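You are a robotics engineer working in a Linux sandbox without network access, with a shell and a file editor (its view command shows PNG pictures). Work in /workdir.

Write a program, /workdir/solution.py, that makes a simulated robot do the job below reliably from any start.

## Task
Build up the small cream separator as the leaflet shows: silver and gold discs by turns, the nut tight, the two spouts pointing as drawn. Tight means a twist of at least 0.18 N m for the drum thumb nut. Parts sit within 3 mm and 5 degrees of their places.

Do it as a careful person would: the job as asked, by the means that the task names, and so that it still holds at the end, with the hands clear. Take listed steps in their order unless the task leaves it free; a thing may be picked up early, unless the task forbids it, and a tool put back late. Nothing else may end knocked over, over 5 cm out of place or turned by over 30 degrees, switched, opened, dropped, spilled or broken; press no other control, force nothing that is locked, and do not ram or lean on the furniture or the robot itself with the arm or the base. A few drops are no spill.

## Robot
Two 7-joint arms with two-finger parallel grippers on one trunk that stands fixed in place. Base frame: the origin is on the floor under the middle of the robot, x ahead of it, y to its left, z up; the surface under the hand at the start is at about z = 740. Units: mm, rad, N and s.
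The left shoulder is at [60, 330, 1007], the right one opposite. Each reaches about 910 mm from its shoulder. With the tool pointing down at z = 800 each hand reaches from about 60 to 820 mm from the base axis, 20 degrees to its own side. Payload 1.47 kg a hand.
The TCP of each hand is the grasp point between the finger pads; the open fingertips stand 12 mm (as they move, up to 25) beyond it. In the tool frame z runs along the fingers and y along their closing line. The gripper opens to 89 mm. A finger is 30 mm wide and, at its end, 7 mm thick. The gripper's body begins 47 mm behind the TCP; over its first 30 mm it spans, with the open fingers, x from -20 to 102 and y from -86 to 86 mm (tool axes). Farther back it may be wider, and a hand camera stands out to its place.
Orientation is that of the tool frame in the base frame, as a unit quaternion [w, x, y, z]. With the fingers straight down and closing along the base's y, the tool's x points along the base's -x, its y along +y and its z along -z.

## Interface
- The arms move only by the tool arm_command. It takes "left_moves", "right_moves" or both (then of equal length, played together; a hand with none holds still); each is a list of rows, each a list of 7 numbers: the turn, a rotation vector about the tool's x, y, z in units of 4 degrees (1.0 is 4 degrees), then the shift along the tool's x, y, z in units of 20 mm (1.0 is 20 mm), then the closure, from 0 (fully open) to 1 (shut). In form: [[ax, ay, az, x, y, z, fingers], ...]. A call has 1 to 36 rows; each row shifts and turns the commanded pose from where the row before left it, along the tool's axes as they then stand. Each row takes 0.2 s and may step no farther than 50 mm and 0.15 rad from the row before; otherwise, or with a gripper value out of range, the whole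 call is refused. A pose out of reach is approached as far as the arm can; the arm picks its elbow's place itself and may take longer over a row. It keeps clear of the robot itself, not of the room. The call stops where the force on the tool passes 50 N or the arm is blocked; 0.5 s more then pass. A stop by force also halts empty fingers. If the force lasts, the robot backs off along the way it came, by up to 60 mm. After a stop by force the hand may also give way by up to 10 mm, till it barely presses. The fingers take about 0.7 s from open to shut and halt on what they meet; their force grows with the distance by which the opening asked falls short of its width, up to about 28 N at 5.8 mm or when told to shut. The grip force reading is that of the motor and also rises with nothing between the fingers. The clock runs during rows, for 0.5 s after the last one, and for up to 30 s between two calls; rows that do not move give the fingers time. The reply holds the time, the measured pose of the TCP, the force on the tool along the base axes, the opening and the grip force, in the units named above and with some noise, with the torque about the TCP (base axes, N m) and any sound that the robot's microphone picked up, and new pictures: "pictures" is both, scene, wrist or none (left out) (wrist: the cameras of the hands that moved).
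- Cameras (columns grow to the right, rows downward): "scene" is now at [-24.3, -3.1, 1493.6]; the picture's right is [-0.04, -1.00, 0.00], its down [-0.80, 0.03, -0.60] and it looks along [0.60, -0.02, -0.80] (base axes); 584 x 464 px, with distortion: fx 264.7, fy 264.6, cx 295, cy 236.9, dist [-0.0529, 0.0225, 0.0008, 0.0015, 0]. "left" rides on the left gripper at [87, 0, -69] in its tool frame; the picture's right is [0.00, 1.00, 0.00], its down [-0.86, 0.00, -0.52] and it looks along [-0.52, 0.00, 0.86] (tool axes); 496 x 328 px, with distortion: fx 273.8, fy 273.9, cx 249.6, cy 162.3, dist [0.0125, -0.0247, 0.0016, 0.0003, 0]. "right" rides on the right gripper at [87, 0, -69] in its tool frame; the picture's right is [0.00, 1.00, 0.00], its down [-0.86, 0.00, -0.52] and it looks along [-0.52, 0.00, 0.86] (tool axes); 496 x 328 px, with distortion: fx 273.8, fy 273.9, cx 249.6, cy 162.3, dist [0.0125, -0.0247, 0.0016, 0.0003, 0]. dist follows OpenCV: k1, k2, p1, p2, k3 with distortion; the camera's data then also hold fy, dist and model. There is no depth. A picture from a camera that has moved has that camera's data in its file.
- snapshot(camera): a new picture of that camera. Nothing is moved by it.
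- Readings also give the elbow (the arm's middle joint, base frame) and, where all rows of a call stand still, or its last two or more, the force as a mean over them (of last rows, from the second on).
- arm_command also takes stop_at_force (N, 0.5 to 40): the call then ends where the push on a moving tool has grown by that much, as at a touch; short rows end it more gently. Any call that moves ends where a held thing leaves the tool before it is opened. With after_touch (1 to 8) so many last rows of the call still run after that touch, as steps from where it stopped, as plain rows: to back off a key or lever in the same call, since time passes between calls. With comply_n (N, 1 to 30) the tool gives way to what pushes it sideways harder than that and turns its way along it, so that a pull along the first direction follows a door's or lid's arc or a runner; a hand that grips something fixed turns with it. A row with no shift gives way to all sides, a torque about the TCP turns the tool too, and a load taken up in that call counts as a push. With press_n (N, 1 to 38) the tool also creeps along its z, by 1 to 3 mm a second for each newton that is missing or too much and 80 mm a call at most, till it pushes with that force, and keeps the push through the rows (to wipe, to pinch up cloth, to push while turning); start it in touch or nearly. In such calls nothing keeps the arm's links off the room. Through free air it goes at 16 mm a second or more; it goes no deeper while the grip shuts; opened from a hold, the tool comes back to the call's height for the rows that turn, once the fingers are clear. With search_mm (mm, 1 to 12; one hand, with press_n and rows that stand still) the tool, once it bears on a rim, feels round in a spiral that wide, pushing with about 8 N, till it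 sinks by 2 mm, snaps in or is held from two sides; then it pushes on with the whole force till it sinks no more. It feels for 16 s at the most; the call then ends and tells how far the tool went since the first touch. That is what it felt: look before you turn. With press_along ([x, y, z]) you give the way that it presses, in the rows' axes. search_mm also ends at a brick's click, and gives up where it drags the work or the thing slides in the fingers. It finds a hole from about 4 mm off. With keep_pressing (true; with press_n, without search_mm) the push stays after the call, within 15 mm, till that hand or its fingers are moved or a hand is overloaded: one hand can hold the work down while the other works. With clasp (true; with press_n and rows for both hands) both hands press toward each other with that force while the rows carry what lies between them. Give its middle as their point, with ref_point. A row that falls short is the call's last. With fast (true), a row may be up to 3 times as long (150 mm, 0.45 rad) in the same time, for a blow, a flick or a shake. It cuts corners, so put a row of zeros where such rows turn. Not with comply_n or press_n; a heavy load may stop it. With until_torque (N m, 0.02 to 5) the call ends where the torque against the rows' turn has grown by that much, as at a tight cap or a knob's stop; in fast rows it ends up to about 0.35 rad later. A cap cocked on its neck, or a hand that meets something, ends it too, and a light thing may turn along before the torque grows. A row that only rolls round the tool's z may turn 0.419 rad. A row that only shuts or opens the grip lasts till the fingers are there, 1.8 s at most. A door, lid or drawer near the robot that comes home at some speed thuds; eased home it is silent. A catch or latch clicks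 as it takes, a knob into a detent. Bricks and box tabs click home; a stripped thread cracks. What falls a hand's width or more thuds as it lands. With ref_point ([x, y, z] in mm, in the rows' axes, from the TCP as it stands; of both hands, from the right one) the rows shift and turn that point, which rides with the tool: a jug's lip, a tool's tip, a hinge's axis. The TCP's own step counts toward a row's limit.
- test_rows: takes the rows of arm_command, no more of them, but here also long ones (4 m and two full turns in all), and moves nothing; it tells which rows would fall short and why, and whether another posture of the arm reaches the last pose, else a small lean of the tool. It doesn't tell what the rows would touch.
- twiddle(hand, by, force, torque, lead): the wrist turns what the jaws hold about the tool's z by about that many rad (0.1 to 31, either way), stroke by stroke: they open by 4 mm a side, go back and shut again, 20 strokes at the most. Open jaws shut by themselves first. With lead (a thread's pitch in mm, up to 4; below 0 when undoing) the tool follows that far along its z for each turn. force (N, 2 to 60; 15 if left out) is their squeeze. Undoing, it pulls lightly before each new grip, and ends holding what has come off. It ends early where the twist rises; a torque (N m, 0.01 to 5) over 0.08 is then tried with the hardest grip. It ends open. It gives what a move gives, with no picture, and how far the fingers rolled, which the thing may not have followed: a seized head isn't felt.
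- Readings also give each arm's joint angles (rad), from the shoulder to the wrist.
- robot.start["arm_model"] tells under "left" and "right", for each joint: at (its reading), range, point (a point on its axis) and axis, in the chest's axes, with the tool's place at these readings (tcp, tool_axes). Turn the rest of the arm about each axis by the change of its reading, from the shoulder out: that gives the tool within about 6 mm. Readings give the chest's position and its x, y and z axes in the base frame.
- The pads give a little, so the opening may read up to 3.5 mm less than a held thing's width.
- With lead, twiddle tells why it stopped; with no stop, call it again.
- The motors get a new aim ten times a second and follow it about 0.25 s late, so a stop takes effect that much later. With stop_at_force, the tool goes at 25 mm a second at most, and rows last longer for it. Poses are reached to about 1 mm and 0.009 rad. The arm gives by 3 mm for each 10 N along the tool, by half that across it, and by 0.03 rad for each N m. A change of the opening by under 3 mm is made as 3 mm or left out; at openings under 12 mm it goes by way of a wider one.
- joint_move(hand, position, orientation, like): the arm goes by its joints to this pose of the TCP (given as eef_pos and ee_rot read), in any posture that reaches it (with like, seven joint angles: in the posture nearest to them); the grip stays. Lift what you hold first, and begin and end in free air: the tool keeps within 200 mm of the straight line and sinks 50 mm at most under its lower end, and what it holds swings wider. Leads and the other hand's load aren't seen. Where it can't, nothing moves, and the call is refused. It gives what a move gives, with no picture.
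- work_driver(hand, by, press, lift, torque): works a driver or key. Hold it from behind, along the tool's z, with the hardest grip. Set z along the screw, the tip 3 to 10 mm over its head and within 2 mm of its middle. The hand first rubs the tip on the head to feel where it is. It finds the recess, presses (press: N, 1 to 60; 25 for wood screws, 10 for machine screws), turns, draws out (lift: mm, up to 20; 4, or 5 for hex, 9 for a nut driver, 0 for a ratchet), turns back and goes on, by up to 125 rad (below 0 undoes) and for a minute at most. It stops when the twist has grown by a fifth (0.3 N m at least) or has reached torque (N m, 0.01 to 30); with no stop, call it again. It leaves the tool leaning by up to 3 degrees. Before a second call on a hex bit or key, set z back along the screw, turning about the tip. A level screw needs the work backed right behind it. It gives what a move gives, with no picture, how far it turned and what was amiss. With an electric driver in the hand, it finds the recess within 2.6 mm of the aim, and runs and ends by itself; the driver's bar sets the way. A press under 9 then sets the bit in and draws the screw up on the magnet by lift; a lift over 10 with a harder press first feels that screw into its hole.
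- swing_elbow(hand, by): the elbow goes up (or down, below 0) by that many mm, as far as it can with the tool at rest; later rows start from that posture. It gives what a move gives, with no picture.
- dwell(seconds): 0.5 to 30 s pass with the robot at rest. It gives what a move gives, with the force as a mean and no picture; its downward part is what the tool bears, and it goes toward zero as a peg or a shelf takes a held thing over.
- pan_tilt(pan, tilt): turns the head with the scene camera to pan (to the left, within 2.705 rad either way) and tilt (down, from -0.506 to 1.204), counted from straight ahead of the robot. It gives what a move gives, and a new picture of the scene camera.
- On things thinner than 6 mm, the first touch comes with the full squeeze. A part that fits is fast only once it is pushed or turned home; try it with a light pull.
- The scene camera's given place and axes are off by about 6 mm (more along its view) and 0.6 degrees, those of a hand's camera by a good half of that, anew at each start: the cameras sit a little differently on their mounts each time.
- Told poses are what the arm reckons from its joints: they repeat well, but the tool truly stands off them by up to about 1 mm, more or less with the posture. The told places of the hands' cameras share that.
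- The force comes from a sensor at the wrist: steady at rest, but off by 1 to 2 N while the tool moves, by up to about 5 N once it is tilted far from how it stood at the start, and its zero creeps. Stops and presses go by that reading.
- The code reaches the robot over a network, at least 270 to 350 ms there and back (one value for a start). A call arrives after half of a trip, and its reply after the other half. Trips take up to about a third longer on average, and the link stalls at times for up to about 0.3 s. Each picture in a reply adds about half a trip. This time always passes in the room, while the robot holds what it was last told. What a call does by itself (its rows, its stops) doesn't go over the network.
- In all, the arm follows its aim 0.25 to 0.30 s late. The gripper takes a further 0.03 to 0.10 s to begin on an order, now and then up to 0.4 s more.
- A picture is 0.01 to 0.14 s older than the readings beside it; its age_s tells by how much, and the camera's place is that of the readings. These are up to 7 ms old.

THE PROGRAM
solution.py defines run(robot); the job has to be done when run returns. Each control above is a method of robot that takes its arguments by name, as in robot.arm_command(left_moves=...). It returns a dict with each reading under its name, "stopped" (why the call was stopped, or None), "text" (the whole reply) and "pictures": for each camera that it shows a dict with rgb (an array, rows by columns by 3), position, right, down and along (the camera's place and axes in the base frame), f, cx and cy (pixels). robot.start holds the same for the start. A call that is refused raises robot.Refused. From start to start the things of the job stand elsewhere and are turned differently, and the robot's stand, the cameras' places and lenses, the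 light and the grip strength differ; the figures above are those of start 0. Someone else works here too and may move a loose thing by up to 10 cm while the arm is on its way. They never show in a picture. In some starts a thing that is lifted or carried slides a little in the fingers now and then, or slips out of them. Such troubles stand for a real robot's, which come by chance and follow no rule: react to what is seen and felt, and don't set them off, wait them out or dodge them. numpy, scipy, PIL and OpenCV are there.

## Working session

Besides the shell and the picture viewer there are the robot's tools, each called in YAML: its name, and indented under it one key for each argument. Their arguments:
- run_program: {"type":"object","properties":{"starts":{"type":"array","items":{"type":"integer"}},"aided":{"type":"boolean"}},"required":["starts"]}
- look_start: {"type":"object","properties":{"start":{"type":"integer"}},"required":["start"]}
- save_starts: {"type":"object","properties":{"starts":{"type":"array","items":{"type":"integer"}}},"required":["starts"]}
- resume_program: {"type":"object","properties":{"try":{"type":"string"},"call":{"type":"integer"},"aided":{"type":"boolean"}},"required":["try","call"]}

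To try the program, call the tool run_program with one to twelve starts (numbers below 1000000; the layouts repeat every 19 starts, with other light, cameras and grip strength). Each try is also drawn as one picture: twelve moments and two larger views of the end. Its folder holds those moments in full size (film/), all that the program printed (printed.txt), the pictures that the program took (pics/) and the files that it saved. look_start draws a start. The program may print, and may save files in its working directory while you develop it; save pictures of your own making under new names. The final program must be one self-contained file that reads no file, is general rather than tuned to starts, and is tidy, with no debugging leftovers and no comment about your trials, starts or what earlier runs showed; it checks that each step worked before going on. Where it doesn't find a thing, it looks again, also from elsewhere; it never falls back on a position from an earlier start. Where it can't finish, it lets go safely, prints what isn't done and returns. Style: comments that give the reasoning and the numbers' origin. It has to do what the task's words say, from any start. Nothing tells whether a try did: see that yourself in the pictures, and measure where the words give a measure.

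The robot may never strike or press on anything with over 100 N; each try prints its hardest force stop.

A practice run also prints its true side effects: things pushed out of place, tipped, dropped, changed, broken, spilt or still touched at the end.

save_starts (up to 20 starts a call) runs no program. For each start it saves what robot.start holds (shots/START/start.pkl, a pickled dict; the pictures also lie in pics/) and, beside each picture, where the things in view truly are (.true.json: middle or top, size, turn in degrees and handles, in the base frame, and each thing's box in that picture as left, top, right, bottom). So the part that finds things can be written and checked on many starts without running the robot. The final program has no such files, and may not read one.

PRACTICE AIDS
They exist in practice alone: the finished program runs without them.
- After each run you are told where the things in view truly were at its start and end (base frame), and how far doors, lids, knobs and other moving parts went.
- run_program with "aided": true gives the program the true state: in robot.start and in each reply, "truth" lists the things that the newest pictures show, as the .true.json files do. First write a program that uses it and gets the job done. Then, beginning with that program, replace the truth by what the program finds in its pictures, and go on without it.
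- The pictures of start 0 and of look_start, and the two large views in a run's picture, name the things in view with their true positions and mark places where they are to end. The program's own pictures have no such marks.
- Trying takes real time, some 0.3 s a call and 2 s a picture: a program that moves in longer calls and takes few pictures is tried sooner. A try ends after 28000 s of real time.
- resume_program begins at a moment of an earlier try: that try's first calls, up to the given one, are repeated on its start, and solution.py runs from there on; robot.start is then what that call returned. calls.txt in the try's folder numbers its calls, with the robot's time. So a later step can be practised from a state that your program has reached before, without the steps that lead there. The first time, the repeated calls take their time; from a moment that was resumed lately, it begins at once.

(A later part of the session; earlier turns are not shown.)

```bash
cd /workdir/dev; sed -n 280,342p p1_vision.py; cat p4_look.py
```

```text
    found, normals, strength = view.edges(points, tangents, 1.5)
    hit = ((strength > 3) & (abs(((found - view.project(points)) * normals).sum(1)) < 0.8)
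           & (view.alignment(points, tangents)[0] > 0.15))
    counts = np.bincount(numbers)
    weights = np.minimum(counts, 12)
    return float((np.bincount(numbers, hit) / np.maximum(counts, 1) * weights).sum() / weights.sum())


def fit(view, body, spread, blockers=(), pivot=0.0):
    """Refine a body's place on the picture's edges. `spread`: the doubt in x, y, z, both tips (rad) and swell."""
    step = np.zeros(6)
    for window in (2.0, 1.4, 1.2):
        now = body.shifted(step, pivot)
        points, tangents, _, _ = visible_outline(view, now, blockers)
        if len(points) < 12:
            break
        outward = np.cross(tangents, UP)
        found, normals, strength = view.edges(now.world(points + step[5] * outward), tangents @ now.axes.T, window)
        weights = strength / (strength + 6)

        def misses(trial):
            drawn = view.project(body.shifted(trial, pivot).world(points + trial[5] * outward))
            return ((drawn - found) * normals).sum(1) * weights

        step = solve(misses, step, np.array(spread), window / 4)
    body = body.shifted(step, pivot)
    body.swell += step[5]
    return body


def locate(view, body, shifts, spread, blockers=(), tries=3, pivot=0.0):
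    """Try these shifts of a body, refine the best few that lie well apart, and keep the one that matches best."""
    points, tangents, _, _ = visible_outline(view, body, blockers)
    best = body.shifted(np.zeros(5))
    if len(points) < 12:
        return best
    thinned = slice(None, None, 1 + len(points) // 160)
    votes = view.alignment(body.world(points[thinned]), tangents[thinned] @ body.axes.T, shifts).mean(1)
    for _ in range(tries):
        shift = shifts[votes.argmax()]
        found = fit(view, body.shifted(np.r_[shift, 0, 0]), spread, blockers, pivot=pivot)
        found.merit = match(view, found, blockers)
        best = max(best, found, key=lambda one: one.merit)
        votes[np.linalg.norm(shifts - shift, axis=1) < 2.5] = -1
        if best.merit > 0.85 or votes.max() < 0:
            break
    return best


def calibrate(views, stand):
    """The camera's true seat on the hand, and the stand's place, from several views of the stand.

    The seat is off by some 4 mm and 0.4 degrees. Each view may also be off by
    0.3 mm of its own, because the tool stands a little off its told pose.
    """
    guesses = []
    for view in views:
        depths = np.arange(-12, 12.1, 2)[:, None, None] * unit(stand.at(105) - view.eye)
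        guesses.append(locate(view, stand, (grid(14, 1.2) + depths).reshape(-1, 3), (2, 2, 2, FIXED, FIXED, FIXED)))
    spread = np.r_[[4.0] * 3, [0.007] * 3, 30, 30, 1.0, [0.3] * 3 * len(views)]
    values = np.zeros(len(spread))

    def placed(trial):


# The leaflet's steps, each with the height over the table at which the part's foot comes to rest.
STEPS = [("base", 95.0), ("silver", 105.5), ("gold", 110.3), ("silver", 115.0), ("gold", 119.8), ("silver", 124.5),
         ("top", 129.3), ("hood", 103.0), ("nut", 163.0), ("milk", 104.0), ("cream", 134.0), ("chamber", 164.0),
         ("float", 183.0), ("tank", 201.0)]
# From 450 mm a hand's camera takes in 800 by 540 mm, so these views cover all that the arms can reach.
SURVEY = {"left": [(400, 280), (760, 270)], "right": [(420, -150), (460, -520), (720, -470), (760, -120)]}
TRIES = 6


class Lookout:
    """Moves the hands about, and keeps track of where things are."""

    def __init__(self, robot):
        self.link, self.room = Link(robot), Room()
        self.hands = [Hand(self.link, "left"), Hand(self.link, "right")]
        self.centres = {}
        self.hints, self.ground = [], []

    def travel(self, hand, goal, **options):
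        way = self.room.route(hand, hand.aim, goal, max(hand.gap(), hand.opening), hand.load)
        if way is None:
            raise Trouble(f"there is no free way for the {hand.name} hand")
        hand.must_move(*way, **options)

    def park(self, hand):
        if np.linalg.norm(hand.aim[:3] - hand.home()[:3]) > 30:
            self.travel(hand, hand.home())

    def go(self, hand, goal):
        """Move there past everything, once the other arm is out of the way, and take a picture."""
        self.park(self.hands[hand is self.hands[0]])
        self.travel(hand, goal, pictures="wrist")
        return hand.view()

    def look_at(self, hand, point, distance, lean=31, swing=0):
        """A picture of a point from the clear pose nearest to the wanted one; None if there is no such pose.

        At a lean of 31 degrees the camera looks straight down.
        """
        choices = [(abs(tilt - lean) + 0.3 * abs(turn - swing) + 60 * abs(far - 1),
                    hand.sighting(point, far * distance, hand.outward(point) + turn, tilt))
                   for tilt in (0, 10, 20, 31, 40, 50) for turn in range(-120, 121, 20) for far in (0.85, 1, 1.2)]
        poses = np.array([pose for _, pose in sorted(choices, key=lambda choice: choice[0])])
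        poses = poses[hand.slack(poses) > 5]
        if len(poses):
            poses = poses[self.room.clearance(hand, poses, max(hand.gap(), hand.opening)) > 22]
        return self.go(hand, poses[0]) if len(poses) else None

    def nearest_hand(self, point):
        return min(self.hands, key=lambda hand: np.linalg.norm(point - hand.shoulder))

    def find_stand(self):
        """Clear the head camera's view, and find the stand and the leaflet with it."""
        for hand in self.hands:
            hand.unwind(hand.home())
        TAG[0] = "scene"
        stand = None
        for pan, tilt in ((-0.1, 0.92), (0.3, 0.85), (-0.5, 0.85), (0.0, 0.7), (0.1, 1.1)):
            view = View(self.link.call("pan_tilt", pan=pan, tilt=tilt)["pictures"]["scene"])
            stands = [body for body in detect(view, ["stand"]) if body.merit > 0.55]
            stand = stand or max(stands, key=lambda body: body.merit, default=None)
            self.room.leaflet = self.room.leaflet or find_leaflet(view)
            dbg("scene", stand and stand.foot, stand and stand.merit, self.room.leaflet)
            if stand and self.room.leaflet:
                self.room.stack = [stand]
                return
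        raise Trouble("the stand and the leaflet were not found")

    def set_camera(self, hand):
        """Calibrate a hand's camera on the stand. Returns the views taken, the one from afar first."""
        TAG[0] = "cal"
        hand.opening = 0
        far = self.look_at(hand, self.room.stack[0].at(60), 400)
        if far is None:
            raise Trouble(f"the {hand.name} hand can't look at the stand")
        stand = locate(far, self.room.stack[0], grid(40, 1.5), STANDING)
        views = [self.look_at(hand, stand.at(105), 180, lean, swing)
                 for lean, swing in ((40, -60), (0, -80), (0, 0), (40, 0), (40, 60), (0, 80))]
        views = [view for view in views if view]
        mount, stand, quality = calibrate(views, stand) if len(views) > 3 else (None, None, 0)
        dbg("cal", hand.name, len(views), mount[:3], np.degrees(mount[3:]), stand.foot, quality)
        if quality < 0.55:
            raise Trouble(f"the {hand.name} camera could not be set by the stand")
        hand.mount = mount
        far.remount(mount)
        # Each arm keeps its own measure of the stand, which has that arm's errors in it.
        self.centres[hand] = self.room.stack[0].foot = stand.foot
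        return [far, *views]

    def survey(self):
        """Calibrate both cameras, and find the crank and the parts."""
        wide, close = [], []
        for hand in self.hands[::-1]:
            views = self.set_camera(hand)
            close += views
            TAG[0] = "survey"
            wide += views[:1] + [self.look_at(hand, np.r_[spot, TABLE], 450) for spot in SURVEY[hand.name]]
        self.room.stack[0].yaw = crank_direction(close, self.room.stack[0])
        dbg("crank", self.room.stack[0].yaw)
        self.take_stock([view for view in wide if view])
        self.search()

    def wanted(self):
        return [kind for kind, _ in STEPS[len(self.room.stack) - 1:]]

    def missing(self):
        kinds = self.wanted()
        for body in self.room.loose:
            kinds.remove(body.kind)
        return kinds

    def take_stock(self, views):
        """Add the missing parts that these pictures show: large ones first, and no two in one place."""
        found = []
        for view in views:
            for body in detect(view, [kind for kind in SHAPES if kind in self.missing()]):
                if body.kind in TROUGHS:
                    body.yaw, plainness = trough_direction(view, body)
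                    body.merit *= min(1.0, 0.4 + 0.7 * plainness)
                found.append(body)
        for body in sorted(found, key=lambda body: (list(SHAPES).index(body.kind), -body.merit)):
            if (body.merit > 0.62 and body.kind in self.missing()
                    and not any(overlap(body, other) for other in self.room.loose + self.room.stack[:1])):
                self.room.loose.append(body)
                dbg("  stock", body.kind, np.round(body.foot), body.merit)
                self.ground.append(body.foot)
                if body.foot[2] > TABLE + 10:
                    self.room.pegs = [peg for peg in self.room.pegs if np.linalg.norm(peg - body.foot) > 40] + [body.foot]
        self.room.all_known = not self.missing()

    def lose(self, body):
        """A part is not where it was; it will be looked for round that place first."""
        self.room.loose.remove(body)
        self.hints.append(body.foot)
        self.room.all_known = False

    def search(self):
        """Look until no part is missing: round the hinted places, then all over the table from new sides."""
        TAG[0] = "search"
        spots = [np.r_[x, y, TABLE] for y in (300, 30, -240, -510) for x in (380, 700)]
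        looks = [(np.r_[hint[:2], TABLE], swing) for swing in (0, 70, -70) for hint in self.hints]
        self.hints = []
        for point, swing in looks + [(spot, swing) for swing in (60, -60) for spot in spots]:
            if not self.missing():
                return
            dbg("search", self.missing(), point, swing)
            hand = self.nearest_hand(point)
            hand.opening = 0
            view = self.look_at(hand, point, 360, swing=swing)
            self.take_stock([view] if view else [])

    def neighbours(self, body):
        return [other for other in self.room.loose + self.room.stack
                if other is not body and np.linalg.norm(other.foot[:2] - body.foot[:2]) < 220]

    def confirm(self, view, body, reach):
        """The body as this close picture shows it, within `reach` mm of where it was."""
        blockers = self.neighbours(body)
        seen = locate(view, body, grid(reach, 1), STANDING if body.tip_angle() < 1 else TIPPED, blockers)
        dbg(TAG[0], body.kind, seen.foot - body.foot, seen.merit, colouring(view, seen, blockers))
        if seen.merit < 0.5 or colouring(view, seen, blockers) < 0.5:
            self.lose(body)
            raise Trouble(f"the {NAMES[body.kind]} is not where it was")
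        return seen

    def check_neighbours(self, view, body):
        """Someone may have moved a part that this picture should show, perhaps into the hand's way."""
        for other in self.neighbours(body):
            blockers = self.neighbours(other)
            if other in self.room.loose and visible_outline(view, other, blockers)[3] > 0.7:
                seen = locate(view, other, grid(8, 1), STANDING, blockers, tries=2)
                if seen.merit < 0.7: dbg("  neighbour", other.kind, seen.merit, colouring(view, seen, blockers))
                if seen.merit < 0.4:
                    self.lose(other)
                    raise Trouble(f"the {NAMES[other.kind]} is not where it was")

    def read_socket(self, base):
        """Look at the drum base from the side to learn how its socket is turned."""
        TAG[0] = "marks"
        for hand in sorted(self.hands, key=lambda hand: np.linalg.norm(base.foot - hand.shoulder)):
            for angle in (90, -90, 180, 0):
                view = self.look_at(hand, base.at(40) + 100 * toward(hand.outward(base.foot) + angle), 200, 20)
                if view is None or visible_outline(view, base, self.neighbours(base))[3] < 0.5:
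                    continue
                yaw, plainness = socket_direction(view, self.confirm(view, base, 8), self.neighbours(base))
                dbg("marks", yaw, plainness)
                if plainness > 0.09:
                    base.yaw = yaw
                    return
        raise Trouble("the drum base's marks were not seen")
```

```bash
cd /workdir/dev; cat p5_job.py; cat hook.py
```

```text
# 0.18 N m is asked; the rest allows for the wrist sensor's error.
TIGHT = 0.26
# The drum's square socket can turn this far (degrees) each way on the spindle.
SOCKET_PLAY = 8.0


class Job(Lookout):
    """Builds the separator, one checked step after the other."""

    def __init__(self, robot):
        super().__init__(robot)
        self.bearer = None
        self.nut_tight = False

    def target(self, hand, kind, seat):
        stand = self.room.stack[0]
        yaw = stand.yaw + TROUGHS.get(kind, 0) if kind in PERIODS else None
        return Body(kind, self.centres.get(hand, stand.foot) + seat * UP, yaw=yaw)

    def plan_to_stand(self, body, seat, least):
        """A disc is let go on the stem, just before the fingertips (7 mm below it) meet the stand or the disc under it."""
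        target = self.target(None, body.kind, max(seat + 6, 120) if GRIPS[body.kind] is DISC_GRIP else seat)
        top = max(part.at(part.shape.height)[2] for part in self.room.stack)
        return plan_transfer(self.room, self.hands, body, target, max(top + 22 - target.foot[2], 30),
                             upright=body.kind == "nut", least=least)

    def plan_to_table(self, body, seat, least):
        """A transfer to a free place from which the part can then be taken to the stand."""
        index = self.room.loose.index(body)
        for place in self.room.free_places(body, self.ground)[:30]:
            transfer = plan_transfer(self.room, self.hands, body, Body(body.kind, place), 45, least=least)
            if transfer:
                yaw = None if body.yaw is None else body.yaw + transfer.place[3] - transfer.pick[3]
                self.room.loose[index] = Body(body.kind, place, yaw=yaw)
                onward = self.plan_to_stand(self.room.loose[index], seat, 5.0)
                self.room.loose[index] = body
                if onward:
                    return transfer
        return None

    def plan(self, kind, seat):
        """The next transfer for this step. The hand's balls are a few mm oversize, which a last try makes use of."""
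        bodies = [body for body in self.room.loose if body.kind == kind]
        if not bodies:
            raise Trouble(f"the {NAMES[kind]} was not found")
        if kind == "base" and bodies[0].yaw is None:
            self.read_socket(bodies[0])
        for least in (1.0, -6.0):
            for planner in (self.plan_to_stand, self.plan_to_table):
                transfers = [transfer for body in bodies if (transfer := planner(body, seat, least))]
                if transfers:
                    return min(transfers, key=lambda transfer: transfer.cost)
        self.lose(bodies[0])
        raise Trouble(f"no hand can take the {NAMES[kind]}")

    def grasp(self, transfer):
        """Look at the part from just above, come down round it and shut the fingers."""
        hand, body, grip = transfer.hand, transfer.body, GRIPS[transfer.body.kind]
        dbg("=====", body.kind, hand.name, transfer.pick, transfer.place, transfer.cost)
        if hand.wound_up():
            dbg("unwind", np.degrees(hand.read("joint angles")), hand.read("elbow"))
            self.park(hand)
            hand.unwind(hand.home())
        TAG[0] = "look"
        hand.opening = grip.opening
        view = self.go(hand, raised(transfer.pick, LOOK_RISE))
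        seen = self.confirm(view, body, 8)
        self.check_neighbours(view, body)
        self.follow_trough(view, seen)
        tip = Rotation.align_vectors([seen.axes[:, 2]], [UP])[0].as_matrix()
        foot = np.r_[seen.foot[:2], body.foot[2]]
        pose = pose_of(foot + tip @ (transfer.pick[:3] - body.foot), tip @ tool_axes(transfer.pick), transfer.pick[3])
        body.foot, body.axes, body.yaw = foot, seen.axes, seen.yaw
        TAG[0] = "down"
        hand.must_move(pose + np.r_[(LOOK_RISE - 10) * seen.axes[:, 2], 0, 0, 0], settle=0)
        if not hand.move(pose, step=4, stop_at_force=7, pictures="wrist") and hand.aim[2] > pose[2] + 3:
            self.lose(body)
            raise Trouble(f"the fingers met something over the {NAMES[body.kind]}")
        self.confirm(hand.view(), body, 3)
        # The full squeeze comes at 6 mm under the width; asking for less would only shoot a slipping part away.
        TAG[0] = "shut"
        hand.set_opening(grip.width - 8, pictures="wrist")
        dbg("gap", hand.gap(), hand.read("finger_force"), hand.read("wrist_force"))
        if abs(hand.gap() - grip.width) > (2.5 if grip.aside else 4.5):
            self.lose(body)
            raise Trouble(f"the {NAMES[body.kind]} is not between the fingers")
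        # The part's height is still known here, so this picture tells its swell and where it sits in the hand.
        view = hand.view()
        seen = locate(view, body, grid(3, 1), (1, 1, 0.02, FIXED, FIXED, 0.3))
        dbg("shut", seen.foot - body.foot, seen.merit, seen.swell)
        hand.hold(seen if seen.merit > 0.5 else body, view.tool)
        hand.source = body, pose[3]
        self.room.loose.remove(body)

    @staticmethod
    def follow_trough(view, body):
        """Update a spout's direction if the picture shows its trough plainly."""
        if body.kind in TROUGHS:
            yaw, plainness = trough_direction(view, body)
            dbg("  trough", wrap(yaw - body.yaw), plainness)
            if plainness > 0.5:
                body.yaw = yaw

    def check_load(self, hand):
        """Find the held part anew in the hand's picture. A change under 1.4 mm and 2 degrees is taken for noise."""
        name, view = NAMES[hand.load.kind], hand.view()
        if not hand.holding():
            raise Trouble(f"the {name} slipped out of the fingers")
        expected, axes = hand.carried(view.tool), tool_axes(view.tool)
        pivot = GRIPS[expected.kind].height(view.tool[4])[0]
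        seen = expected
        for swing in (0, 6, -6, 12, -12, 20, -20):
            guess = expected.shifted(np.r_[0, 0, 0, np.radians(swing) * axes[:2, 1]], pivot)
            found = locate(view, guess, grid(10, 1) @ axes[:, [0, 2, 1]].T, (1, 1, 1, 0.04, 0.04, FIXED), pivot=pivot)
            seen = max(seen, found, key=lambda body: body.merit)
            if seen.merit > 0.7:
                break
        slide, tipped = np.linalg.norm(seen.foot - expected.foot), np.linalg.norm(seen.axes[:, 2] - expected.axes[:, 2])
        dbg("held", (seen.foot - expected.foot) @ axes, "tip", np.degrees(tipped), seen.merit, hand.gap())
        if seen.merit < 0.4:
            raise Trouble(f"the {name} has shifted in the fingers")
        body = seen if seen.merit > 0.55 and (slide > 1.4 or np.degrees(tipped) > 2) else expected
        self.follow_trough(view, body)
        hand.hold(body, view.tool)

    @staticmethod
    def placing(hand, target, heading):
        """The tool pose, near this heading, that stands the held part upright at the target."""
        if target.yaw is not None:
            heading += wrap(target.yaw - hand.load.yaw - heading, PERIODS[target.kind])
        pose = np.r_[0, 0, 0, heading, hand.aim[4:]]
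        upright = Rotation.align_vectors([UP], [hand.carried(pose).axes[:, 2]])[0].as_matrix()
        pose = pose_of(pose[:3], upright @ tool_axes(pose), heading)
        pose[:3] = target.foot - hand.carried(pose).foot
        return pose

    @staticmethod
    def lower(hand, pose):
        """Go straight down to this pose, or until the part rests. Returns how far short of the pose that was.

        A stop comes 0.25 s late, which at 7.5 mm a second adds about 6 N.
        """
        beyond = 0 if GRIPS[hand.load.kind] is DISC_GRIP else 4
        if hand.aim[2] > pose[2] + 16 and not hand.move(np.r_[hand.aim[:2], pose[2] + 15, hand.aim[3:]],
                                                        step=2.5, stop_at_force=4, settle=0):
            return hand.aim[2] - pose[2]
        hand.move(np.r_[hand.aim[:2], pose[2] - beyond, hand.aim[3:]], step=1.5, stop_at_force=4)
        return hand.pose()[2] - pose[2]

    def set_down(self, hand, target, heading, lift):
        """Bring the held part over the target and lower it; if it lands on a rim, look again and feel for the way in."""
        # The arm's height is good to 2 mm. A disc slides on by itself, and the nut waits on the thread's start.
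        allowed = {"nut": 13.0, "silver": 12.0, "gold": 12.0}.get(target.kind, 3.5)
        TAG[0] = "hover"
        self.go(hand, raised(self.placing(hand, target, heading), lift))
        for attempt in range(3):
            self.check_load(hand)
            TAG[0] = "place"
            hand.must_move(raised(self.placing(hand, target, heading), lift - 14), step=7, pictures="wrist")
            self.check_load(hand)
            pose = self.placing(hand, target, heading)
            hand.must_move(raised(pose, lift - 16))
            short = self.lower(hand, pose)
            dbg("placed", short, hand.read("wrist_force"), hand.gap())
            if short > allowed and attempt > 0 and hand.holding():
                down = -tool_axes(hand.aim)[2]
                hand.command(np.array([hand.aim] * 3), press_n=8, search_mm=4, press_along=down.tolist())
                short = self.lower(hand, pose)
                dbg("felt", short, hand.read("wrist_force"), hand.gap())
            if not hand.holding():
                raise Trouble(f"the {NAMES[target.kind]} slipped out of the fingers")
            if short <= allowed:
                return
            hand.must_move(np.r_[hand.aim[:2], pose[2] + lift, hand.aim[3:]], step=6, pictures="wrist")
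        raise Trouble(f"the {NAMES[target.kind]} does not go down into its place")

    def lift(self, hand):
        TAG[0] = "lift"
        hand.must_move(raised(hand.aim, 30), step=10, pictures="wrist")
        self.check_load(hand)

    @staticmethod
    def release(hand):
        """Open by 6 mm a side and rise until the fingertips are clear."""
        TAG[0] = "release"
        hand.load = None
        hand.set_opening(hand.gap() + 12)
        hand.must_move(raised(hand.aim, 40), step=10)

    def tighten(self, hand, target):
        """Run the nut down its 2 mm thread until the twist has twice risen to TIGHT with the nut on the hood."""
        TAG[0] = "nut"
        hand.load, grip, firm = None, GRIPS["nut"], 0
        for _ in range(10):
            reply = self.link.call("twiddle", hand=hand.name, by=10.0, force=15, torque=TIGHT, lead=2.0)
            hand.aim, hand.opening = hand.pose(), grip.width + 12
            view = hand.view()
            nut = locate(view, target, np.arange(-3.0, 14)[:, None] * UP, (0.3, 0.3, 3, 0.02, 0.02, 0.1))
            dbg("twiddle", reply["stopped"], reply["fingers rolled"], hand.aim, "nut", nut.foot - target.foot, nut.merit)
            if nut.merit < 0.5 or colouring(view, nut) < 0.5:
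                raise Trouble("the nut has left the stem")
            resisted = "torque" in (reply["stopped"] or "")
            if resisted and nut.foot[2] > target.foot[2] + 4.5:
                # A nut that binds this high has started askew: back it off by a turn.
                self.link.call("twiddle", hand=hand.name, by=-6.0, force=15, lead=-2.0)
                hand.aim, resisted = hand.pose(), False
            firm = firm + 1 if resisted else 0
            # The tool wanders by a few mm, so it is centred anew, high enough to follow 10 rad (3.2 mm) of thread.
            hand.must_move(grip.poses(target.foot + 2 * UP, hand.aim[3:4], 0, 0)[0], step=3)
            if firm == 2:
                # Tightening has driven the drum to the end of its play; bring it back square with the spindle.
                hand.set_opening(grip.width - 8)
                hand.move(hand.aim + [0, 0, 0, SOCKET_PLAY, 0, 0])
                self.nut_tight = True
                return
        raise Trouble("the nut does not come tight")

    def sits_right(self, view, target):
        """Whether a picture shows the part in its place, and the best fit of it there."""
        below = [body for body in self.room.stack if body is not target]
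        rims = [body for body in below if body.shape.radius > 50]
        heights = np.arange(-12.0, 13)[:, None] * UP
        if target.shape.radius > 50:
            guess = target
            seen = locate(view, guess, (grid(3, 1) + heights[:, None]).reshape(-1, 3), (1, 1, 2, 0.02, 0.02, 0.3))
        else:
            # A small part's size tells its distance poorly. Holding it to the axis of the rim round it does that.
            rim = Body(rims[-1].kind, np.r_[target.foot[:2], rims[-1].foot[2]])
            shift = locate(view, rim, grid(3, 1), STANDING, [target]).foot - rim.foot
            guess, play = target.shifted(np.r_[shift, 0, 0]), 0.3 if target.kind == "float" else 0.03
            stem = below[1:2] if target.kind in ON_PEGS else []
            seen = locate(view, guess, heights, (play, play, 3, 0.02, 0.02, 0.3), rims + stem)
        miss, shown = seen.foot - guess.foot, seen.merit > 0.55 and colouring(view, seen, rims) > 0.5
        dbg("check", target.kind, miss, "tip", seen.tip_angle(), seen.merit, colouring(view, seen, rims))
        right = shown and np.hypot(*miss[:2]) < 3 and miss[2] < (3 if target.shape.radius > 50 else 4.5) and seen.tip_angle() < 3.5
        if target.kind in TROUGHS:
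            seen.yaw, plainness = trough_direction(view, seen)
            dbg("  trough", wrap(seen.yaw - target.yaw), plainness)
            shown = shown and plainness > 0.4
            right = right and shown and abs(wrap(seen.yaw - target.yaw)) < 3
        return right and (target.kind != "nut" or self.nut_tight), seen if shown else None

    def inspect(self, hand, kind, seat):
        """Whether the part sits in its place; it then joins the stack. Seen astray there, it is loose again."""
        TAG[0] = "check"
        target, astray = self.target(hand, kind, seat), []
        point = target.at(target.shape.height) + (45 * toward(target.yaw) if kind in TROUGHS else 0)
        for swing in (0, 80, -80):
            self.room.stack.append(target)
            try:
                view = self.look_at(hand, point, 190, 31 if kind in TROUGHS else 0, swing)
            finally:
                self.room.stack.pop()
            right, seen = self.sits_right(view, target) if view else (False, None)
            if right:
                self.room.stack.append(target)
                return True
            astray += [seen] if seen else []
        if astray:
            self.room.loose.append(max(astray, key=lambda body: body.merit))
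        else:
            self.hints.append(target.foot)
        return False

    def install(self, kind, seat):
        """One step of the leaflet. After a trouble it goes on from what it finds."""
        bearer, self.bearer = self.bearer, None
        # A part that was let go over the stand may have come to rest in its place.
        if bearer and kind in self.missing() and self.inspect(bearer, kind, seat):
            return
        if self.hints or kind in self.missing():
            self.search()
        transfer = self.plan(kind, seat)
        if np.linalg.norm(transfer.target.foot[:2] - self.room.stack[0].foot[:2]) > 20:
            self.grasp(transfer)
            self.lift(transfer.hand)
            self.put_on_table(transfer.hand, transfer.target, transfer.place[3])
            transfer = self.plan(kind, seat)
        hand = transfer.hand
        self.grasp(transfer)
        target = self.target(hand, kind, transfer.target.foot[2] - self.room.stack[0].foot[2])
        threaded = kind == "nut" and np.linalg.norm(transfer.body.foot[:2] - target.foot[:2]) < 4
        if not threaded:
            self.lift(hand)
        self.bearer = hand
        if not threaded:
            self.set_down(hand, target, transfer.place[3], transfer.lift)
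        if kind == "nut":
            self.tighten(hand, target)
        self.release(hand)
        right, self.bearer = self.inspect(hand, kind, seat), None
        if not right:
            raise Trouble(f"the {NAMES[kind]} does not sit right")

    def put_on_table(self, hand, target, heading):
        self.set_down(hand, target, heading, 45)
        body = hand.carried(hand.pose())
        self.room.loose.append(Body(body.kind, np.r_[body.foot[:2], target.foot[2]], yaw=body.yaw))
        self.release(hand)

    def let_go(self, hand):
        """Put a held part back where it came from, or failing that straight down, and open the fingers."""
        if hand.holding():
            source, heading = hand.source
            target = Body(source.kind, source.foot)
            self.hints.append(source.foot)
            try:
                self.go(hand, raised(self.placing(hand, target, heading), 45))
            except Trouble:
                target.foot[2] = TABLE
            self.lower(hand, self.placing(hand, target, heading))
        self.hints.append(hand.aim[:3])
        if np.linalg.norm(hand.aim[:2] - self.room.stack[0].foot[:2]) > 150:
            self.bearer = None
        self.room.all_known = False
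        self.release(hand)

    def recover(self):
        """Empty the hands, and take both home into an easy posture."""
        TAG[0] = "recover"
        for hand in self.hands if self.room.stack else []:
            try:
                if hand.load:
                    self.let_go(hand)
                elif np.linalg.norm(hand.aim[:3] - hand.home()[:3]) > 30:
                    self.release(hand)
                self.park(hand)
                hand.unwind(hand.home())
            except Trouble as trouble:
                print(f"While clearing the hands: {trouble}.")

    def persist(self, action, *arguments):
        """Try an action until it works; whether it did."""
        for _ in range(TRIES):
            try:
                action(*arguments)
                return True
            except Trouble as trouble:
                dbg("TROUBLE", trouble)
                print(f"Trouble: {trouble}.")
                self.recover()
        return False


def run(robot):
    job = Job(robot)
    if job.persist(job.find_stand) and job.persist(job.survey):
        for kind, seat in STEPS:
            if not job.persist(job.install, kind, seat):
                break
        job.persist(lambda: [job.park(hand) for hand in job.hands])
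    left = job.wanted() if job.room.stack else [kind for kind, _ in STEPS]
    print("Not done: " + ", ".join(NAMES[kind] for kind in left) + "." if left else "The separator is built up.")


# ---- development wrapper ----
import pickle, traceback, time
LOG = []
TAG = [""]
DBG = open("dbg.txt", "w")
class Spy:
    def __init__(s, robot):
        s._r = robot; s.start = robot.start; s.Refused = robot.Refused; s.n = 0
    def __getattr__(s, name):
        def f(**k):
            r = getattr(s._r, name)(**k); s.n += 1
            rec = {a: b for a, b in r.items() if a != "pictures"}
            rec["pictures"] = {c: {a: (cv2.imencode(".png", b)[1] if a == "rgb" else b) for a, b in p.items()} for c, p in (r.get("pictures") or {}).items()}
            LOG.append(dict(n=s.n, call=name, args=k, rep=rec, tag=TAG[0]))
            if "out of reach" in r["text"]:
                dbg("  SHORT", [l[:230] for l in r["text"].split("\n") if "out of reach" in l])
            odd = [l for l in r["text"].split("\n") if not l.startswith(("left", "right", "chest", "head pan", "time_s", "fingers rolled", "strokes", "picture", "taken")) and "as much as was asked" not in l]
            if odd: dbg("  TEXT", name, [l[:200] for l in odd])
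            return r
        return f
def dbg(*a):
    print(f"[{len(LOG)}]", *[np.round(v, 2) if isinstance(v, (np.ndarray, float, np.floating)) else v for v in a], file=DBG, flush=True)
np.set_printoptions(suppress=True, linewidth=200)
_run = run
def run(robot):
    try:
        _run(Spy(robot))
    except Exception:
        dbg(traceback.format_exc()); print(traceback.format_exc()[-200:])
    finally:
        pickle.dump(LOG, open("log.pkl", "wb"))
        print("calls", len(LOG), "cpu", round(time.process_time(), 1))
```

```bash
cd /workdir/dev; cat lg.py r3.py tr.py rz2.py core.py inh.py; ls ../runs | tail -20; ls ../runs/011_start1
```

```text
import os; os.environ['OMP_NUM_THREADS']='1'; os.environ['OPENBLAS_NUM_THREADS']='1'
import pickle,glob,json,numpy as np,cv2
from PIL import Image
np.set_printoptions(precision=2,suppress=True,linewidth=200)
def rundir(r):
    r=str(r); a,_,b=r.partition(':'); return glob.glob(f'/workdir/runs/{int(a):03d}_start{b or "*"}')[0]
def load(r):
    L=pickle.load(open(rundir(r)+'/log.pkl','rb'))
    for e in L:
        for p in e['rep']['pictures'].values(): p['rgb']=cv2.imdecode(p['rgb'],1)
    return L
def sheet(ims,out,cols,labels=None):
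    H=max(i.shape[0] for i in ims);W=max(i.shape[1] for i in ims)
    ims=[np.ascontiguousarray(np.pad(i,((0,H-i.shape[0]),(0,W-i.shape[1]),(0,0)))) for i in ims]
    for i,l in zip(ims,labels or []): cv2.putText(i,str(l),(3,15),0,.5,(255,0,255),2)
    while len(ims)%cols: ims.append(ims[0]*0)
    Image.fromarray(np.vstack([np.hstack(ims[i:i+cols]) for i in range(0,len(ims),cols)])).save(out)
if __name__=='__main__':
    import sys
    # lg.py run sel scale cols [crop]
    L=load(sys.argv[1]); sel=sys.argv[2].split(','); sc=float(sys.argv[3]); cols=int(sys.argv[4])
    rng=[range(int(s.split('-')[0]),int(s.split('-')[1])+1) for s in sel if '-' in s]
    crop=[int(v) for v in sys.argv[5].split(',')] if len(sys.argv)>5 else None
    ims=[];lab=[]
    for e in L:
        if e['tag'] in sel or str(e['n']) in sel or any(e['n'] in r for r in rng):
            for c,p in e['rep']['pictures'].items():
                im=p['rgb']
                if crop: im=im[crop[1]:crop[3],crop[0]:crop[2]]
                ims.append(cv2.resize(im,None,fx=sc,fy=sc,interpolation=cv2.INTER_CUBIC if sc>=1 else cv2.INTER_AREA)); lab.append(f"{e['n']} {e['tag']}")
    sheet(ims,'/workdir/tmp/a.png',cols,lab)
from core import *
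import sys
job=Job(FakeRobot(3)); np.set_printoptions(precision=0)
for e in load(sys.argv[1]):
    for h in job.hands:
        if (h.name+'_moves' in e['args'] or e['args'].get('hand')==h.name) and e['tag'] in sys.argv[2].split(','):
            p=tool_of(e['rep'],h.name); p[3]=h.outward(p)+wrap(p[3]-h.outward(p))
            w,el,bend,turn=h.posture(p[None]); J=np.degrees(e['rep'][h.name+'_joint angles'])
            print(e['n'],h.name[0],e['tag'],p[:5],'J',J,'elb',np.array(e['rep'][h.name+'_elbow']),el[0])
from rz2 import *
for run in sys.argv[1:]:
    L=load(run); seen={}; S=steps_of(run)
    print(run)
    for e in L:
        for t in e['rep'].get('truth',[]):
            if 'foot_top_z' not in t: continue
            if t['tilt']>1 and e['tag'] not in('lift','hover'): print('   tilt',e['n'],e['tag'],t['name'],t['centre'],t['tilt'])
            if e['tag']=='check' and t['foot_top_z'][0]>800 and t['name']==INV[kind_at(S,e['n'])] or (e['tag']=='nut' and t['name'] in('drum base','drum thumb nut')): print(e['n'],e['tag'],t['name'],t['foot_top_z'],t['yaw'],end=' | ') if t['name']!='cone disc' else None
    print()
from rz import *
import re
def mounts_of(run):
    M={}
    for l in open(rundir(run)+'/dbg.txt'):
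        m=re.match(r'\[\d+\] cal (\w+) \d+ \[(.*?)\] \[(.*?)\] \[(.*?)\]',l)
        if m: M[m[1]]=np.r_[np.array(m[2].split(),float),np.radians(np.array(m[3].split(),float))]
    return M
def steps_of(run):
    return [(int(m[1]),m[2]) for l in open(rundir(run)+'/dbg.txt') for m in [re.match(r'\[(\d+)\] ===== (\w+)',l)] if m]
def kind_at(steps,n): return [k for a,k in steps if a<n][-1]
INV={v:k for k,v in TNAMES.items()}; INV['gold']='cone disc'
def true_body(L,v,kind,near):
    T=[t for t in L[v.n-1]['rep']['truth'] if t['name']==INV[kind]]
    if not T: return None
    t=min(T,key=lambda t:np.linalg.norm(np.array(t['centre'])-near))
    f=np.r_[t['centre'][:2],t['foot_top_z'][0]]
    if kind in TROUGHS: f=f-33*toward(t['yaw'])
    return Body(kind,f,yaw=t['yaw'])
RUNS=[f'10:{s}' for s in (1,2,3,7,9)]
if __name__=='__main__':
    D={}
    for run in RUNS:
        L=load(run); M=mounts_of(run); S=steps_of(run)
        for tag in('look','down'):
            for v in views(L,tag,M):
                k=kind_at(S,v.n); b=true_body(L,v,k,v.tool[:3]+tool_axes(v.tool)[:,2]*20-(65*UP if tag=='look' else 0))
                if b is None: continue
                D.setdefault(k,[]).append((v,fit(v,b,[1,1,.01,1e-4,1e-4])))
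    ims=[]
    for k,p in D.items():
        print(k,len(p),np.unique([round(b.foot[2]) for _,b in p]),SHAPES[k].circles.tolist()); h=SHAPES[k].height; ims.append(rzmap(p[:90],SHAPES[k].radius+4,-3 if h<80 else h-45,h+6))
    sheet(ims,'/workdir/tmp/a.png',3,list(D))
    for run in RUNS[1:4]:
        L=load(run); seen={}
        for e in L:
            for t in e['rep'].get('truth',[]): 
                if t['foot_top_z'][0]>800 and t['name']!='cone disc': seen[t['name']]=(t['foot_top_z'],t['size'],t['yaw'],t['tilt'])
        print(run,seen)
from lg import *
for f in sorted(glob.glob('/workdir/dev/p[0-9]_*.py')): exec(compile(open(f).read(),f,'exec'))
def tool_of(rep,h):
    p=np.array(rep[h+'_eef_pos'],float); return pose_of(p,Rotation.from_quat(np.roll(rep[h+'_ee_rot'],-1)).as_matrix(),0)
def views(L,tag=None,mounts={}):
    out=[]; last={}
    for e in L:
        last={**last,**e['rep']}
        for c,p in e['rep']['pictures'].items():
            if tag is None or e['tag']==tag:
                v=View(p) if c=='scene' else View(p,mounts.get(c,np.zeros(6)),tool_of(last,c),last[c+'_finger_gap'])
                v.cam=c; v.n=e['n']; out.append(v)
    return out
def truth(s):
    seen={}
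    for c in ['scene','left','right']:
        for t in json.load(open(f'/workdir/shots/{s%19}/pics/000_{c}.true.json'))['things']: seen[(t['name'],tuple(t['centre']))]=t
    return list(seen.values())
STAND={0:(550,0),1:(500,-100),2:(600,-150),3:(650,-100),4:(550,-150),5:(600,-150),6:(550,-150),7:(600,-100),9:(650,-100),10:(500,-100),11:(450,-50),12:(550,-100),13:(500,-100),14:(650,-150),15:(550,0),16:(550,0),17:(550,-50),18:(600,-100)}
SURV=[1,3,4,5,6,7,9,10,11,13,16,18]
def overlay(v,bodies,sc=3,half=None,centre=None,blockers=(),color=(0,255,255)):
    im=cv2.resize(v.rgb.clip(0,255).astype(np.uint8),None,fx=sc,fy=sc,interpolation=cv2.INTER_CUBIC)
    for b in bodies:
        pts,_,_,_=visible_outline(v,b,blockers)
        for p in (v.project(b.world(pts))+.5)*sc-.5:
            cv2.circle(im,tuple(int(x) for x in np.round(p)),0 if sc<3 else 1,color,-1)
    if half:
        c=v.project((bodies[0].at(bodies[0].shape.height*.8) if centre is None else centre)[None])[0]*sc
        im=cv2.getRectSubPix(im,(int(2*half*sc),int(2*half*sc)),tuple(float(x) for x in np.round(c)))
    return im
TNAMES={'drum base':'base','cone disc':'silver','top disc':'top','drum hood':'hood','milk spout':'milk','cream spout':'cream','float chamber':'chamber','float':'float','milk tank':'tank','drum thumb nut':'nut'}
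def true_bodies(s):
    out=[]
    for t in truth(s):
        if t['name'] in TNAMES:
            k=TNAMES[t['name']]; f=np.r_[t['centre'][:2],t['foot_top_z'][0]]
            if k in('milk','cream'): f=f-33*toward(t['yaw'])
            out.append(Body(k,f,yaw=t['yaw']))
    if STAND.get(s%19): out.append(Body('stand',[*STAND[s%19],740],yaw=0))
    return out
TAG=[""]
def dbg(*a): print(*[np.round(v,1) if isinstance(v,(np.ndarray,float,np.floating)) else v for v in a])
STAND[8]=(600,-100)
class FakeRobot:
    Refused=KeyError
    def __init__(s,n): s.start=pickle.load(open(f'/workdir/shots/{n%19}/start.pkl','rb'))
from rz2 import *
np.set_printoptions(precision=1,suppress=True)
R={}
for run in sys.argv[1:]:
    L=load(run); M=mounts_of(run); S=steps_of(run); job=Job(FakeRobot(0)); H={h.name:h for h in job.hands}
    V=[v for v in views(L,None,M) if L[v.n-1]['tag'] in('shut','lift','hover','place') and v.cam!='scene']
    for v in V:
        tag=L[v.n-1]['tag']; k=kind_at(S,v.n); h=H[v.cam]; A=tool_axes(v.tool)
        if v.gap<2: continue
        if tag=='shut':
            tb=true_body(L,v,k,v.tool[:3]+A[:,2]*20); tb.foot[2]=762 if k in ON_PEGS else 740
            a=locate(v,tb,grid(3,1),(1,1,.02,FIXED,FIXED,.3)); h.hold(a,v.tool); off=(tb.foot-a.foot)@A
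            f=fit(v,a,(1,1,1,.04,.04,FIXED),pivot=GRIPS[k].height(v.tool[4])[0]); bias=(f.foot-a.foot)@A
            R.setdefault(k,[]).append(f"\n  {run} m{a.merit:.2f} sw{a.swell:.2f} b{bias[[0,2]]}"); cnt=0
        elif cnt<3:
            cnt+=1
            e=h.carried(v.tool); tb=true_body(L,v,k,e.at(e.shape.height/2))
            f=locate(v,e,grid(6,1)@A[:,[0,2,1]].T,(1,1,1,.04,.04,FIXED),pivot=GRIPS[k].height(v.tool[4])[0])
            d=(f.foot-e.foot)@A; t=(tb.foot-e.foot)@A-off if tb else np.zeros(3)
            R[k].append(f"|{d} t{f.tip_angle():.1f} m{f.merit:.2f}"+(f" TRUE{t}" if np.abs(t).max()>1.9 else ''))
for k,r in R.items(): print(k,*r[:4*4 if k in('silver','gold') else 99])
007_start9
008_start0
009_start1
009_start2
009_start3
009_start6
009_start7
009_start9
010_start1
010_start2
010_start3
010_start6
010_start7
010_start9
011_start1
011_start11
011_start2
011_start4
011_start6
011_start9
calls.txt
dbg.txt
film
film.png
log.pkl
pics
printed.txt
solution.py
```

```bash
cd /workdir/dev; grep -n "TROUBLE\|SHORT" ../runs/011_start*/dbg.txt | cut -c1-260 | head -70; python3 r3.py 11:1 look,down,lift,hover,place,check,recover | head -50
```

```text
../runs/011_start1/dbg.txt:48:[60]   SHORT ['left hand out of reach, approached as far as the arm can: row 10 (row 10: joint 1 at its end (1 is at the shoulder); short by 23.0 mm and 0.017 rad)']
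../runs/011_start1/dbg.txt:49:[60] TROUBLE the left hand stopped short (out of reach)
../runs/011_start1/dbg.txt:172:[221] TROUBLE the float is not where it was
../runs/011_start1/dbg.txt:178:[230] TROUBLE the float is not where it was
../runs/011_start1/dbg.txt:184:[239] TROUBLE the float is not where it was
../runs/011_start1/dbg.txt:190:[248] TROUBLE the float is not where it was
../runs/011_start1/dbg.txt:196:[257] TROUBLE the float is not where it was
../runs/011_start1/dbg.txt:202:[266] TROUBLE the float is not where it was
../runs/011_start11/dbg.txt:25:[30] TROUBLE the drum base is not where it was
../runs/011_start11/dbg.txt:33:[40] TROUBLE the drum base is not where it was
../runs/011_start11/dbg.txt:41:[50] TROUBLE the drum base is not where it was
../runs/011_start11/dbg.txt:49:[60] TROUBLE the drum base is not where it was
../runs/011_start11/dbg.txt:57:[70] TROUBLE the drum base is not where it was
../runs/011_start11/dbg.txt:65:[80] TROUBLE the drum base is not where it was
../runs/011_start2/dbg.txt:23:[27] TROUBLE the drum base is not where it was
../runs/011_start2/dbg.txt:170:[210] TROUBLE the float is not where it was
../runs/011_start2/dbg.txt:176:[219] TROUBLE the float is not where it was
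../runs/011_start2/dbg.txt:182:[228] TROUBLE the float is not where it was
../runs/011_start2/dbg.txt:188:[237] TROUBLE the float is not where it was
../runs/011_start2/dbg.txt:194:[246] TROUBLE the float is not where it was
../runs/011_start2/dbg.txt:200:[255] TROUBLE the float is not where it was
../runs/011_start4/dbg.txt:118:[150] TROUBLE the thumb nut is not where it was
../runs/011_start4/dbg.txt:124:[159] TROUBLE the thumb nut is not where it was
../runs/011_start4/dbg.txt:130:[168] TROUBLE the thumb nut is not where it was
../runs/011_start4/dbg.txt:136:[177] TROUBLE the thumb nut is not where it was
../runs/011_start4/dbg.txt:142:[186] TROUBLE the thumb nut is not where it was
../runs/011_start4/dbg.txt:148:[195] TROUBLE the thumb nut is not where it was
../runs/011_start6/dbg.txt:163:[202] TROUBLE the float is not where it was
../runs/011_start6/dbg.txt:179:[225] TROUBLE the milk tank is not where it was
../runs/011_start9/dbg.txt:87:[111]   SHORT ['left hand out of reach, approached as far as the arm can: row 13 (row 13: joint 1 at its end (1 is at the shoulder); short by 6.0 mm and 0.0 rad)']
../runs/011_start9/dbg.txt:88:[111] TROUBLE the left hand stopped short (out of reach)
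../runs/011_start9/dbg.txt:108:[140] TROUBLE the right hand stopped short (stopped in row 1 (right hand): the held thing left the tool; the commanded pose is now the measured one)
../runs/011_start9/dbg.txt:188:[234]   SHORT ['right hand out of reach, approached as far as the arm can: row 11 (row 11: the arm is stretched; short by 23.0 mm and 0.017 rad)']
../runs/011_start9/dbg.txt:189:[234] TROUBLE the right hand stopped short (out of reach)
../runs/011_start9/dbg.txt:190:[236]   SHORT ['right hand out of reach, approached as far as the arm can: row 4 (row 4: the arm is stretched; short by 11.0 mm and 0.017 rad)']
../runs/011_start9/dbg.txt:196:[248] TROUBLE the float is not where it was
../runs/011_start9/dbg.txt:202:[257] TROUBLE the float is not where it was
../runs/011_start9/dbg.txt:208:[266] TROUBLE the float is not where it was
../runs/011_start9/dbg.txt:214:[275] TROUBLE the float is not where it was
../runs/011_start9/dbg.txt:220:[284] TROUBLE the float is not where it was
28 r look [637. -54. 875.   6.   0.] J [-13.  56.  64.  76. -50.  77.  45.] elb [ 321. -341. 1150.] [ 260. -234. 1207.]
29 r down [637. -56. 865.   6.   0.] J [-13.  57.  63.  76. -50.  76.  45.] elb [ 323. -341. 1146.] [ 262. -234. 1204.]
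30 r down [637. -55. 810.   6.  -0.] J [-12.  60.  59.  79. -52.  70.  46.] elb [ 331. -342. 1129.] [ 274. -228. 1187.]
32 r lift [636. -56. 840.   6.  -0.] J [-13.  59.  62.  78. -52.  73.  46.] elb [ 327. -343. 1138.] [ 267. -231. 1197.]
33 r hover [ 501. -100.  944.   28.   -0.] J [-45.  41.  89. 110. -43.  74.  30.] elb [ 232. -430. 1228.] [ 135. -291. 1293.]
34 r place [ 501. -100.  930.   28.   -0.] J [-45.  41.  88. 112. -44.  72.  30.] elb [ 236. -430. 1226.] [ 139. -289. 1291.]
35 r place [ 501. -100.  928.   28.   -0.] J [-45.  41.  88. 112. -44.  72.  30.] elb [ 236. -430. 1225.] [ 140. -288. 1291.]
36 r place [ 500. -100.  919.   28.   -0.] J [-44.  42.  87. 112. -44.  71.  30.] elb [ 238. -430. 1224.] [ 142. -287. 1290.]
37 r place [ 501. -100.  905.   28.    0.] J [-43.  42.  85. 114. -45.  69.  31.] elb [ 241. -430. 1221.] [ 146. -285. 1289.]
40 r check [ 510.  -94. 1006.   28.   -0.] J [-42.  38.  91. 100. -38.  83.  27.] elb [ 228. -411. 1239.] [ 135. -290. 1293.]
41 r look [315. 115. 844.  50.   8.] J [ -8.  41.  75. 121. -55.  52.  47.] elb [ 267. -306. 1220.] [ 118. -227. 1281.]
42 r down [316. 117. 833.  50.   8.] J [ -6.  42.  73. 120. -56.  51.  48.] elb [ 270. -302. 1216.] [ 122. -221. 1277.]
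43 r down [316. 117. 779.  50.   8.] J [ -1.  46.  65. 121. -64.  47.  52.] elb [ 287. -285. 1194.] [ 137. -193. 1260.]
45 r lift [316. 117. 808.  50.   8.] J [ -3.  43.  69. 121. -59.  49.  50.] elb [ 277. -294. 1207.] [ 129. -209. 1270.]
46 r hover [500. -98. 951.  28.   8.] J [-54.  39.  95. 118. -46.  65.  32.] elb [ 208. -445. 1238.] [ 110. -303. 1300.]
47 r place [500. -99. 937.  28.   8.] J [-53.  39.  94. 119. -47.  63.  32.] elb [ 211. -445. 1236.] [ 114. -301. 1299.]
48 r place [501. -99. 936.  27.   7.] J [-53.  39.  93. 119. -46.  63.  33.] elb [ 212. -444. 1236.] [ 116. -301. 1298.]
49 r place [501. -99. 892.  27.   7.] J [-49.  41.  87. 122. -51.  58.  35.] elb [ 225. -443. 1227.] [ 132. -292. 1294.]
50 r place [501. -98. 876.  27.   7.] J [-48.  41.  84. 122. -52.  56.  36.] elb [ 230. -441. 1225.] [ 139. -288. 1291.]
53 r check [510. -94. 955.  28.   0.] J [-43.  40.  87. 107. -41.  75.  29.] elb [ 235. -419. 1231.] [ 141. -287. 1291.]
54 r look [ 340. -560. 1070.  -40.    0.] J [-130.   60.  128.  118.  -44.  103.   45.] elb [ -61. -538. 1182.] [  10. -288. 1298.]
55 l look [402. 107. 842. -33.  -0.] J [127. -55. -86. 135. -61.  69.  44.] elb [ 245.  490. 1176.] [ 104.  302. 1300.]
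56 l down [402. 108. 832. -33.  -0.] J [127. -56. -87. 135. -63.  68.  45.] elb [ 247.  490. 1175.] [ 109.  298. 1299.]
57 l down [402. 107. 778. -33.  -0.] J [132. -56. -98. 136. -70.  62.  47.] elb [ 265.  479. 1163.] [ 144.  276. 1288.]
59 l lift [402. 107. 808. -33.  -0.] J [129. -56. -92. 136. -66.  65.  46.] elb [ 254.  485. 1171.] [ 124.  288. 1295.]
60 l hover [490. -83. 966. -44.  -0.] J [175. -60. -91.  80. -61.  94.  32.] elb [ 318.  299. 1152.] [ 183.  211. 1251.]
61 l recover [402. 107. 823. -33.  -1.] J [130. -66. -87. 134. -70.  77.  48.] elb [ 271.  502. 1128.] [ 117.  293. 1297.]
62 l recover [402. 108. 793. -33.  -1.] J [131. -67. -92. 134. -74.  74.  49.] elb [ 276.  499. 1121.] [ 135.  281. 1291.]
63 l recover [402. 108. 778. -33.  -1.] J [132. -67. -94. 134. -76.  72.  50.] elb [ 280.  498. 1117.] [ 145.  274. 1287.]
70 l look [403. 109. 842. -33.  -0.] J [ -6.   0.  39. 140.   0.  40.  -0.] elb [ 104.  302. 1300.] [ 104.  302. 1300.]
71 l down [402. 107. 832. -33.  -0.] J [ -6.   1.  39. 140.  -2.  38.   1.] elb [ 112.  302. 1299.] [ 109.  298. 1299.]
72 l down [402. 108. 777. -33.  -0.] J [ -4.  12.  35. 142. -14.  29.  10.] elb [ 163.  306. 1285.] [ 144.  276. 1288.]
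74 l lift [402. 108. 807. -33.  -0.] J [ -5.   6.  38. 141.  -6.  34.   5.] elb [ 134.  305. 1294.] [ 124.  289. 1295.]
75 l hover [ 501. -100.  948.  -44.   -0.] J [ 17.  35.  39.  79. -22.  74.  13.] elb [ 245.  240. 1223.] [ 197.  197. 1236.]
76 l place [500. -99. 934. -44.  -0.] J [ 16.  36.  39.  80. -23.  72.  13.] elb [ 247.  240. 1220.] [ 199.  195. 1234.]
77 l place [500. -99. 932. -44.  -0.] J [ 16.  36.  39.  81. -23.  72.  13.] elb [ 248.  240. 1220.] [ 199.  195. 1234.]
78 l place [499. -99. 889. -44.  -0.] J [ 17.  38.  38.  85. -24.  66.  14.] elb [ 255.  239. 1212.] [ 204.  190. 1227.]
79 l place [ 499. -100.  874.  -44.   -0.] J [ 17.  39.  37.  86. -25.  64.  14.] elb [ 258.  237. 1209.] [ 207.  187. 1223.]
82 l check [ 506. -107.  960.  -44.    0.] J [ 19.  37.  38.  74. -22.  76.  12.] elb [ 246.  231. 1217.] [ 202.  192. 1230.]
83 l look [412. 194. 841. -21.   0.] J [-12.  -7.  34. 146.   6.  39.  -4.] elb [  76.  303. 1303.] [  83.  321. 1304.]
84 l down [411. 194. 831. -21.  -0.] J [-13.  -5.  34. 147.   5.  37.  -3.] elb [  84.  305. 1303.] [  89.  319. 1303.]
85 l down [411. 194. 777. -21.   0.] J [-13.   6.  33. 148.  -7.  27.   5.] elb [ 138.  318. 1294.] [ 132.  302. 1295.]
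87 l lift [412. 194. 807. -21.   0.] J [-13.  -1.  34. 148.   1.  32.  -1.] elb [ 107.  311. 1300.] [ 107.  312. 1301.]
88 l hover [499. -99. 949. -44.  -0.] J [ 16.  36.  41.  79. -24.  74.  14.] elb [ 246.  242. 1222.] [ 196.  197. 1236.]
89 l place [ 499. -100.  934.  -44.   -0.] J [ 16.  36.  41.  81. -24.  72.  14.] elb [ 248.  242. 1221.] [ 197.  196. 1235.]
90 l place [ 499. -100.  932.  -44.   -0.] J [ 16.  36.  41.  81. -24.  72.  14.] elb [ 248.  242. 1220.] [ 197.  195. 1235.]
91 l place [499. -99. 890. -44.  -0.] J [ 16.  38.  39.  85. -25.  66.  15.] elb [ 256.  241. 1213.] [ 202.  190. 1228.]
92 l place [499. -99. 875. -44.  -0.] J [ 16.  39.  39.  86. -26.  64.  15.] elb [ 259.  240. 1209.] [ 205.  188. 1225.]
95 l check [ 508. -108.  965.  -44.   -0.] J [ 18.  38.  41.  72. -24.  78.  13.] elb [ 251.  232. 1213.] [ 203.  190. 1227.]
96 l look [ 342.  561. 1071.   40.   -0.] J [-39. -22.  -0. 122.  -0.  81.   1.] elb [  12.  291. 1298.] [  12.  291. 1299.]Traceback (most recent call last):
  File "/workdir/dev/r3.py", line 9, in <module>
    print(e['n'],h.name[0],e['tag'],p[:5],'J',J,'elb',np.array(e['rep'][h.name+'_elbow']),el[0])
    ~~~~~^^^^^^^^^^^^^^^^^^^^^^^^^^^^^^^^^^^^^^^^^^^^^^^^^^^^^^^^^^^^^^^^^^^^^^^^^^^^^^^^^^^^^^^
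BrokenPipeError: [Errno 32] Broken pipe
```

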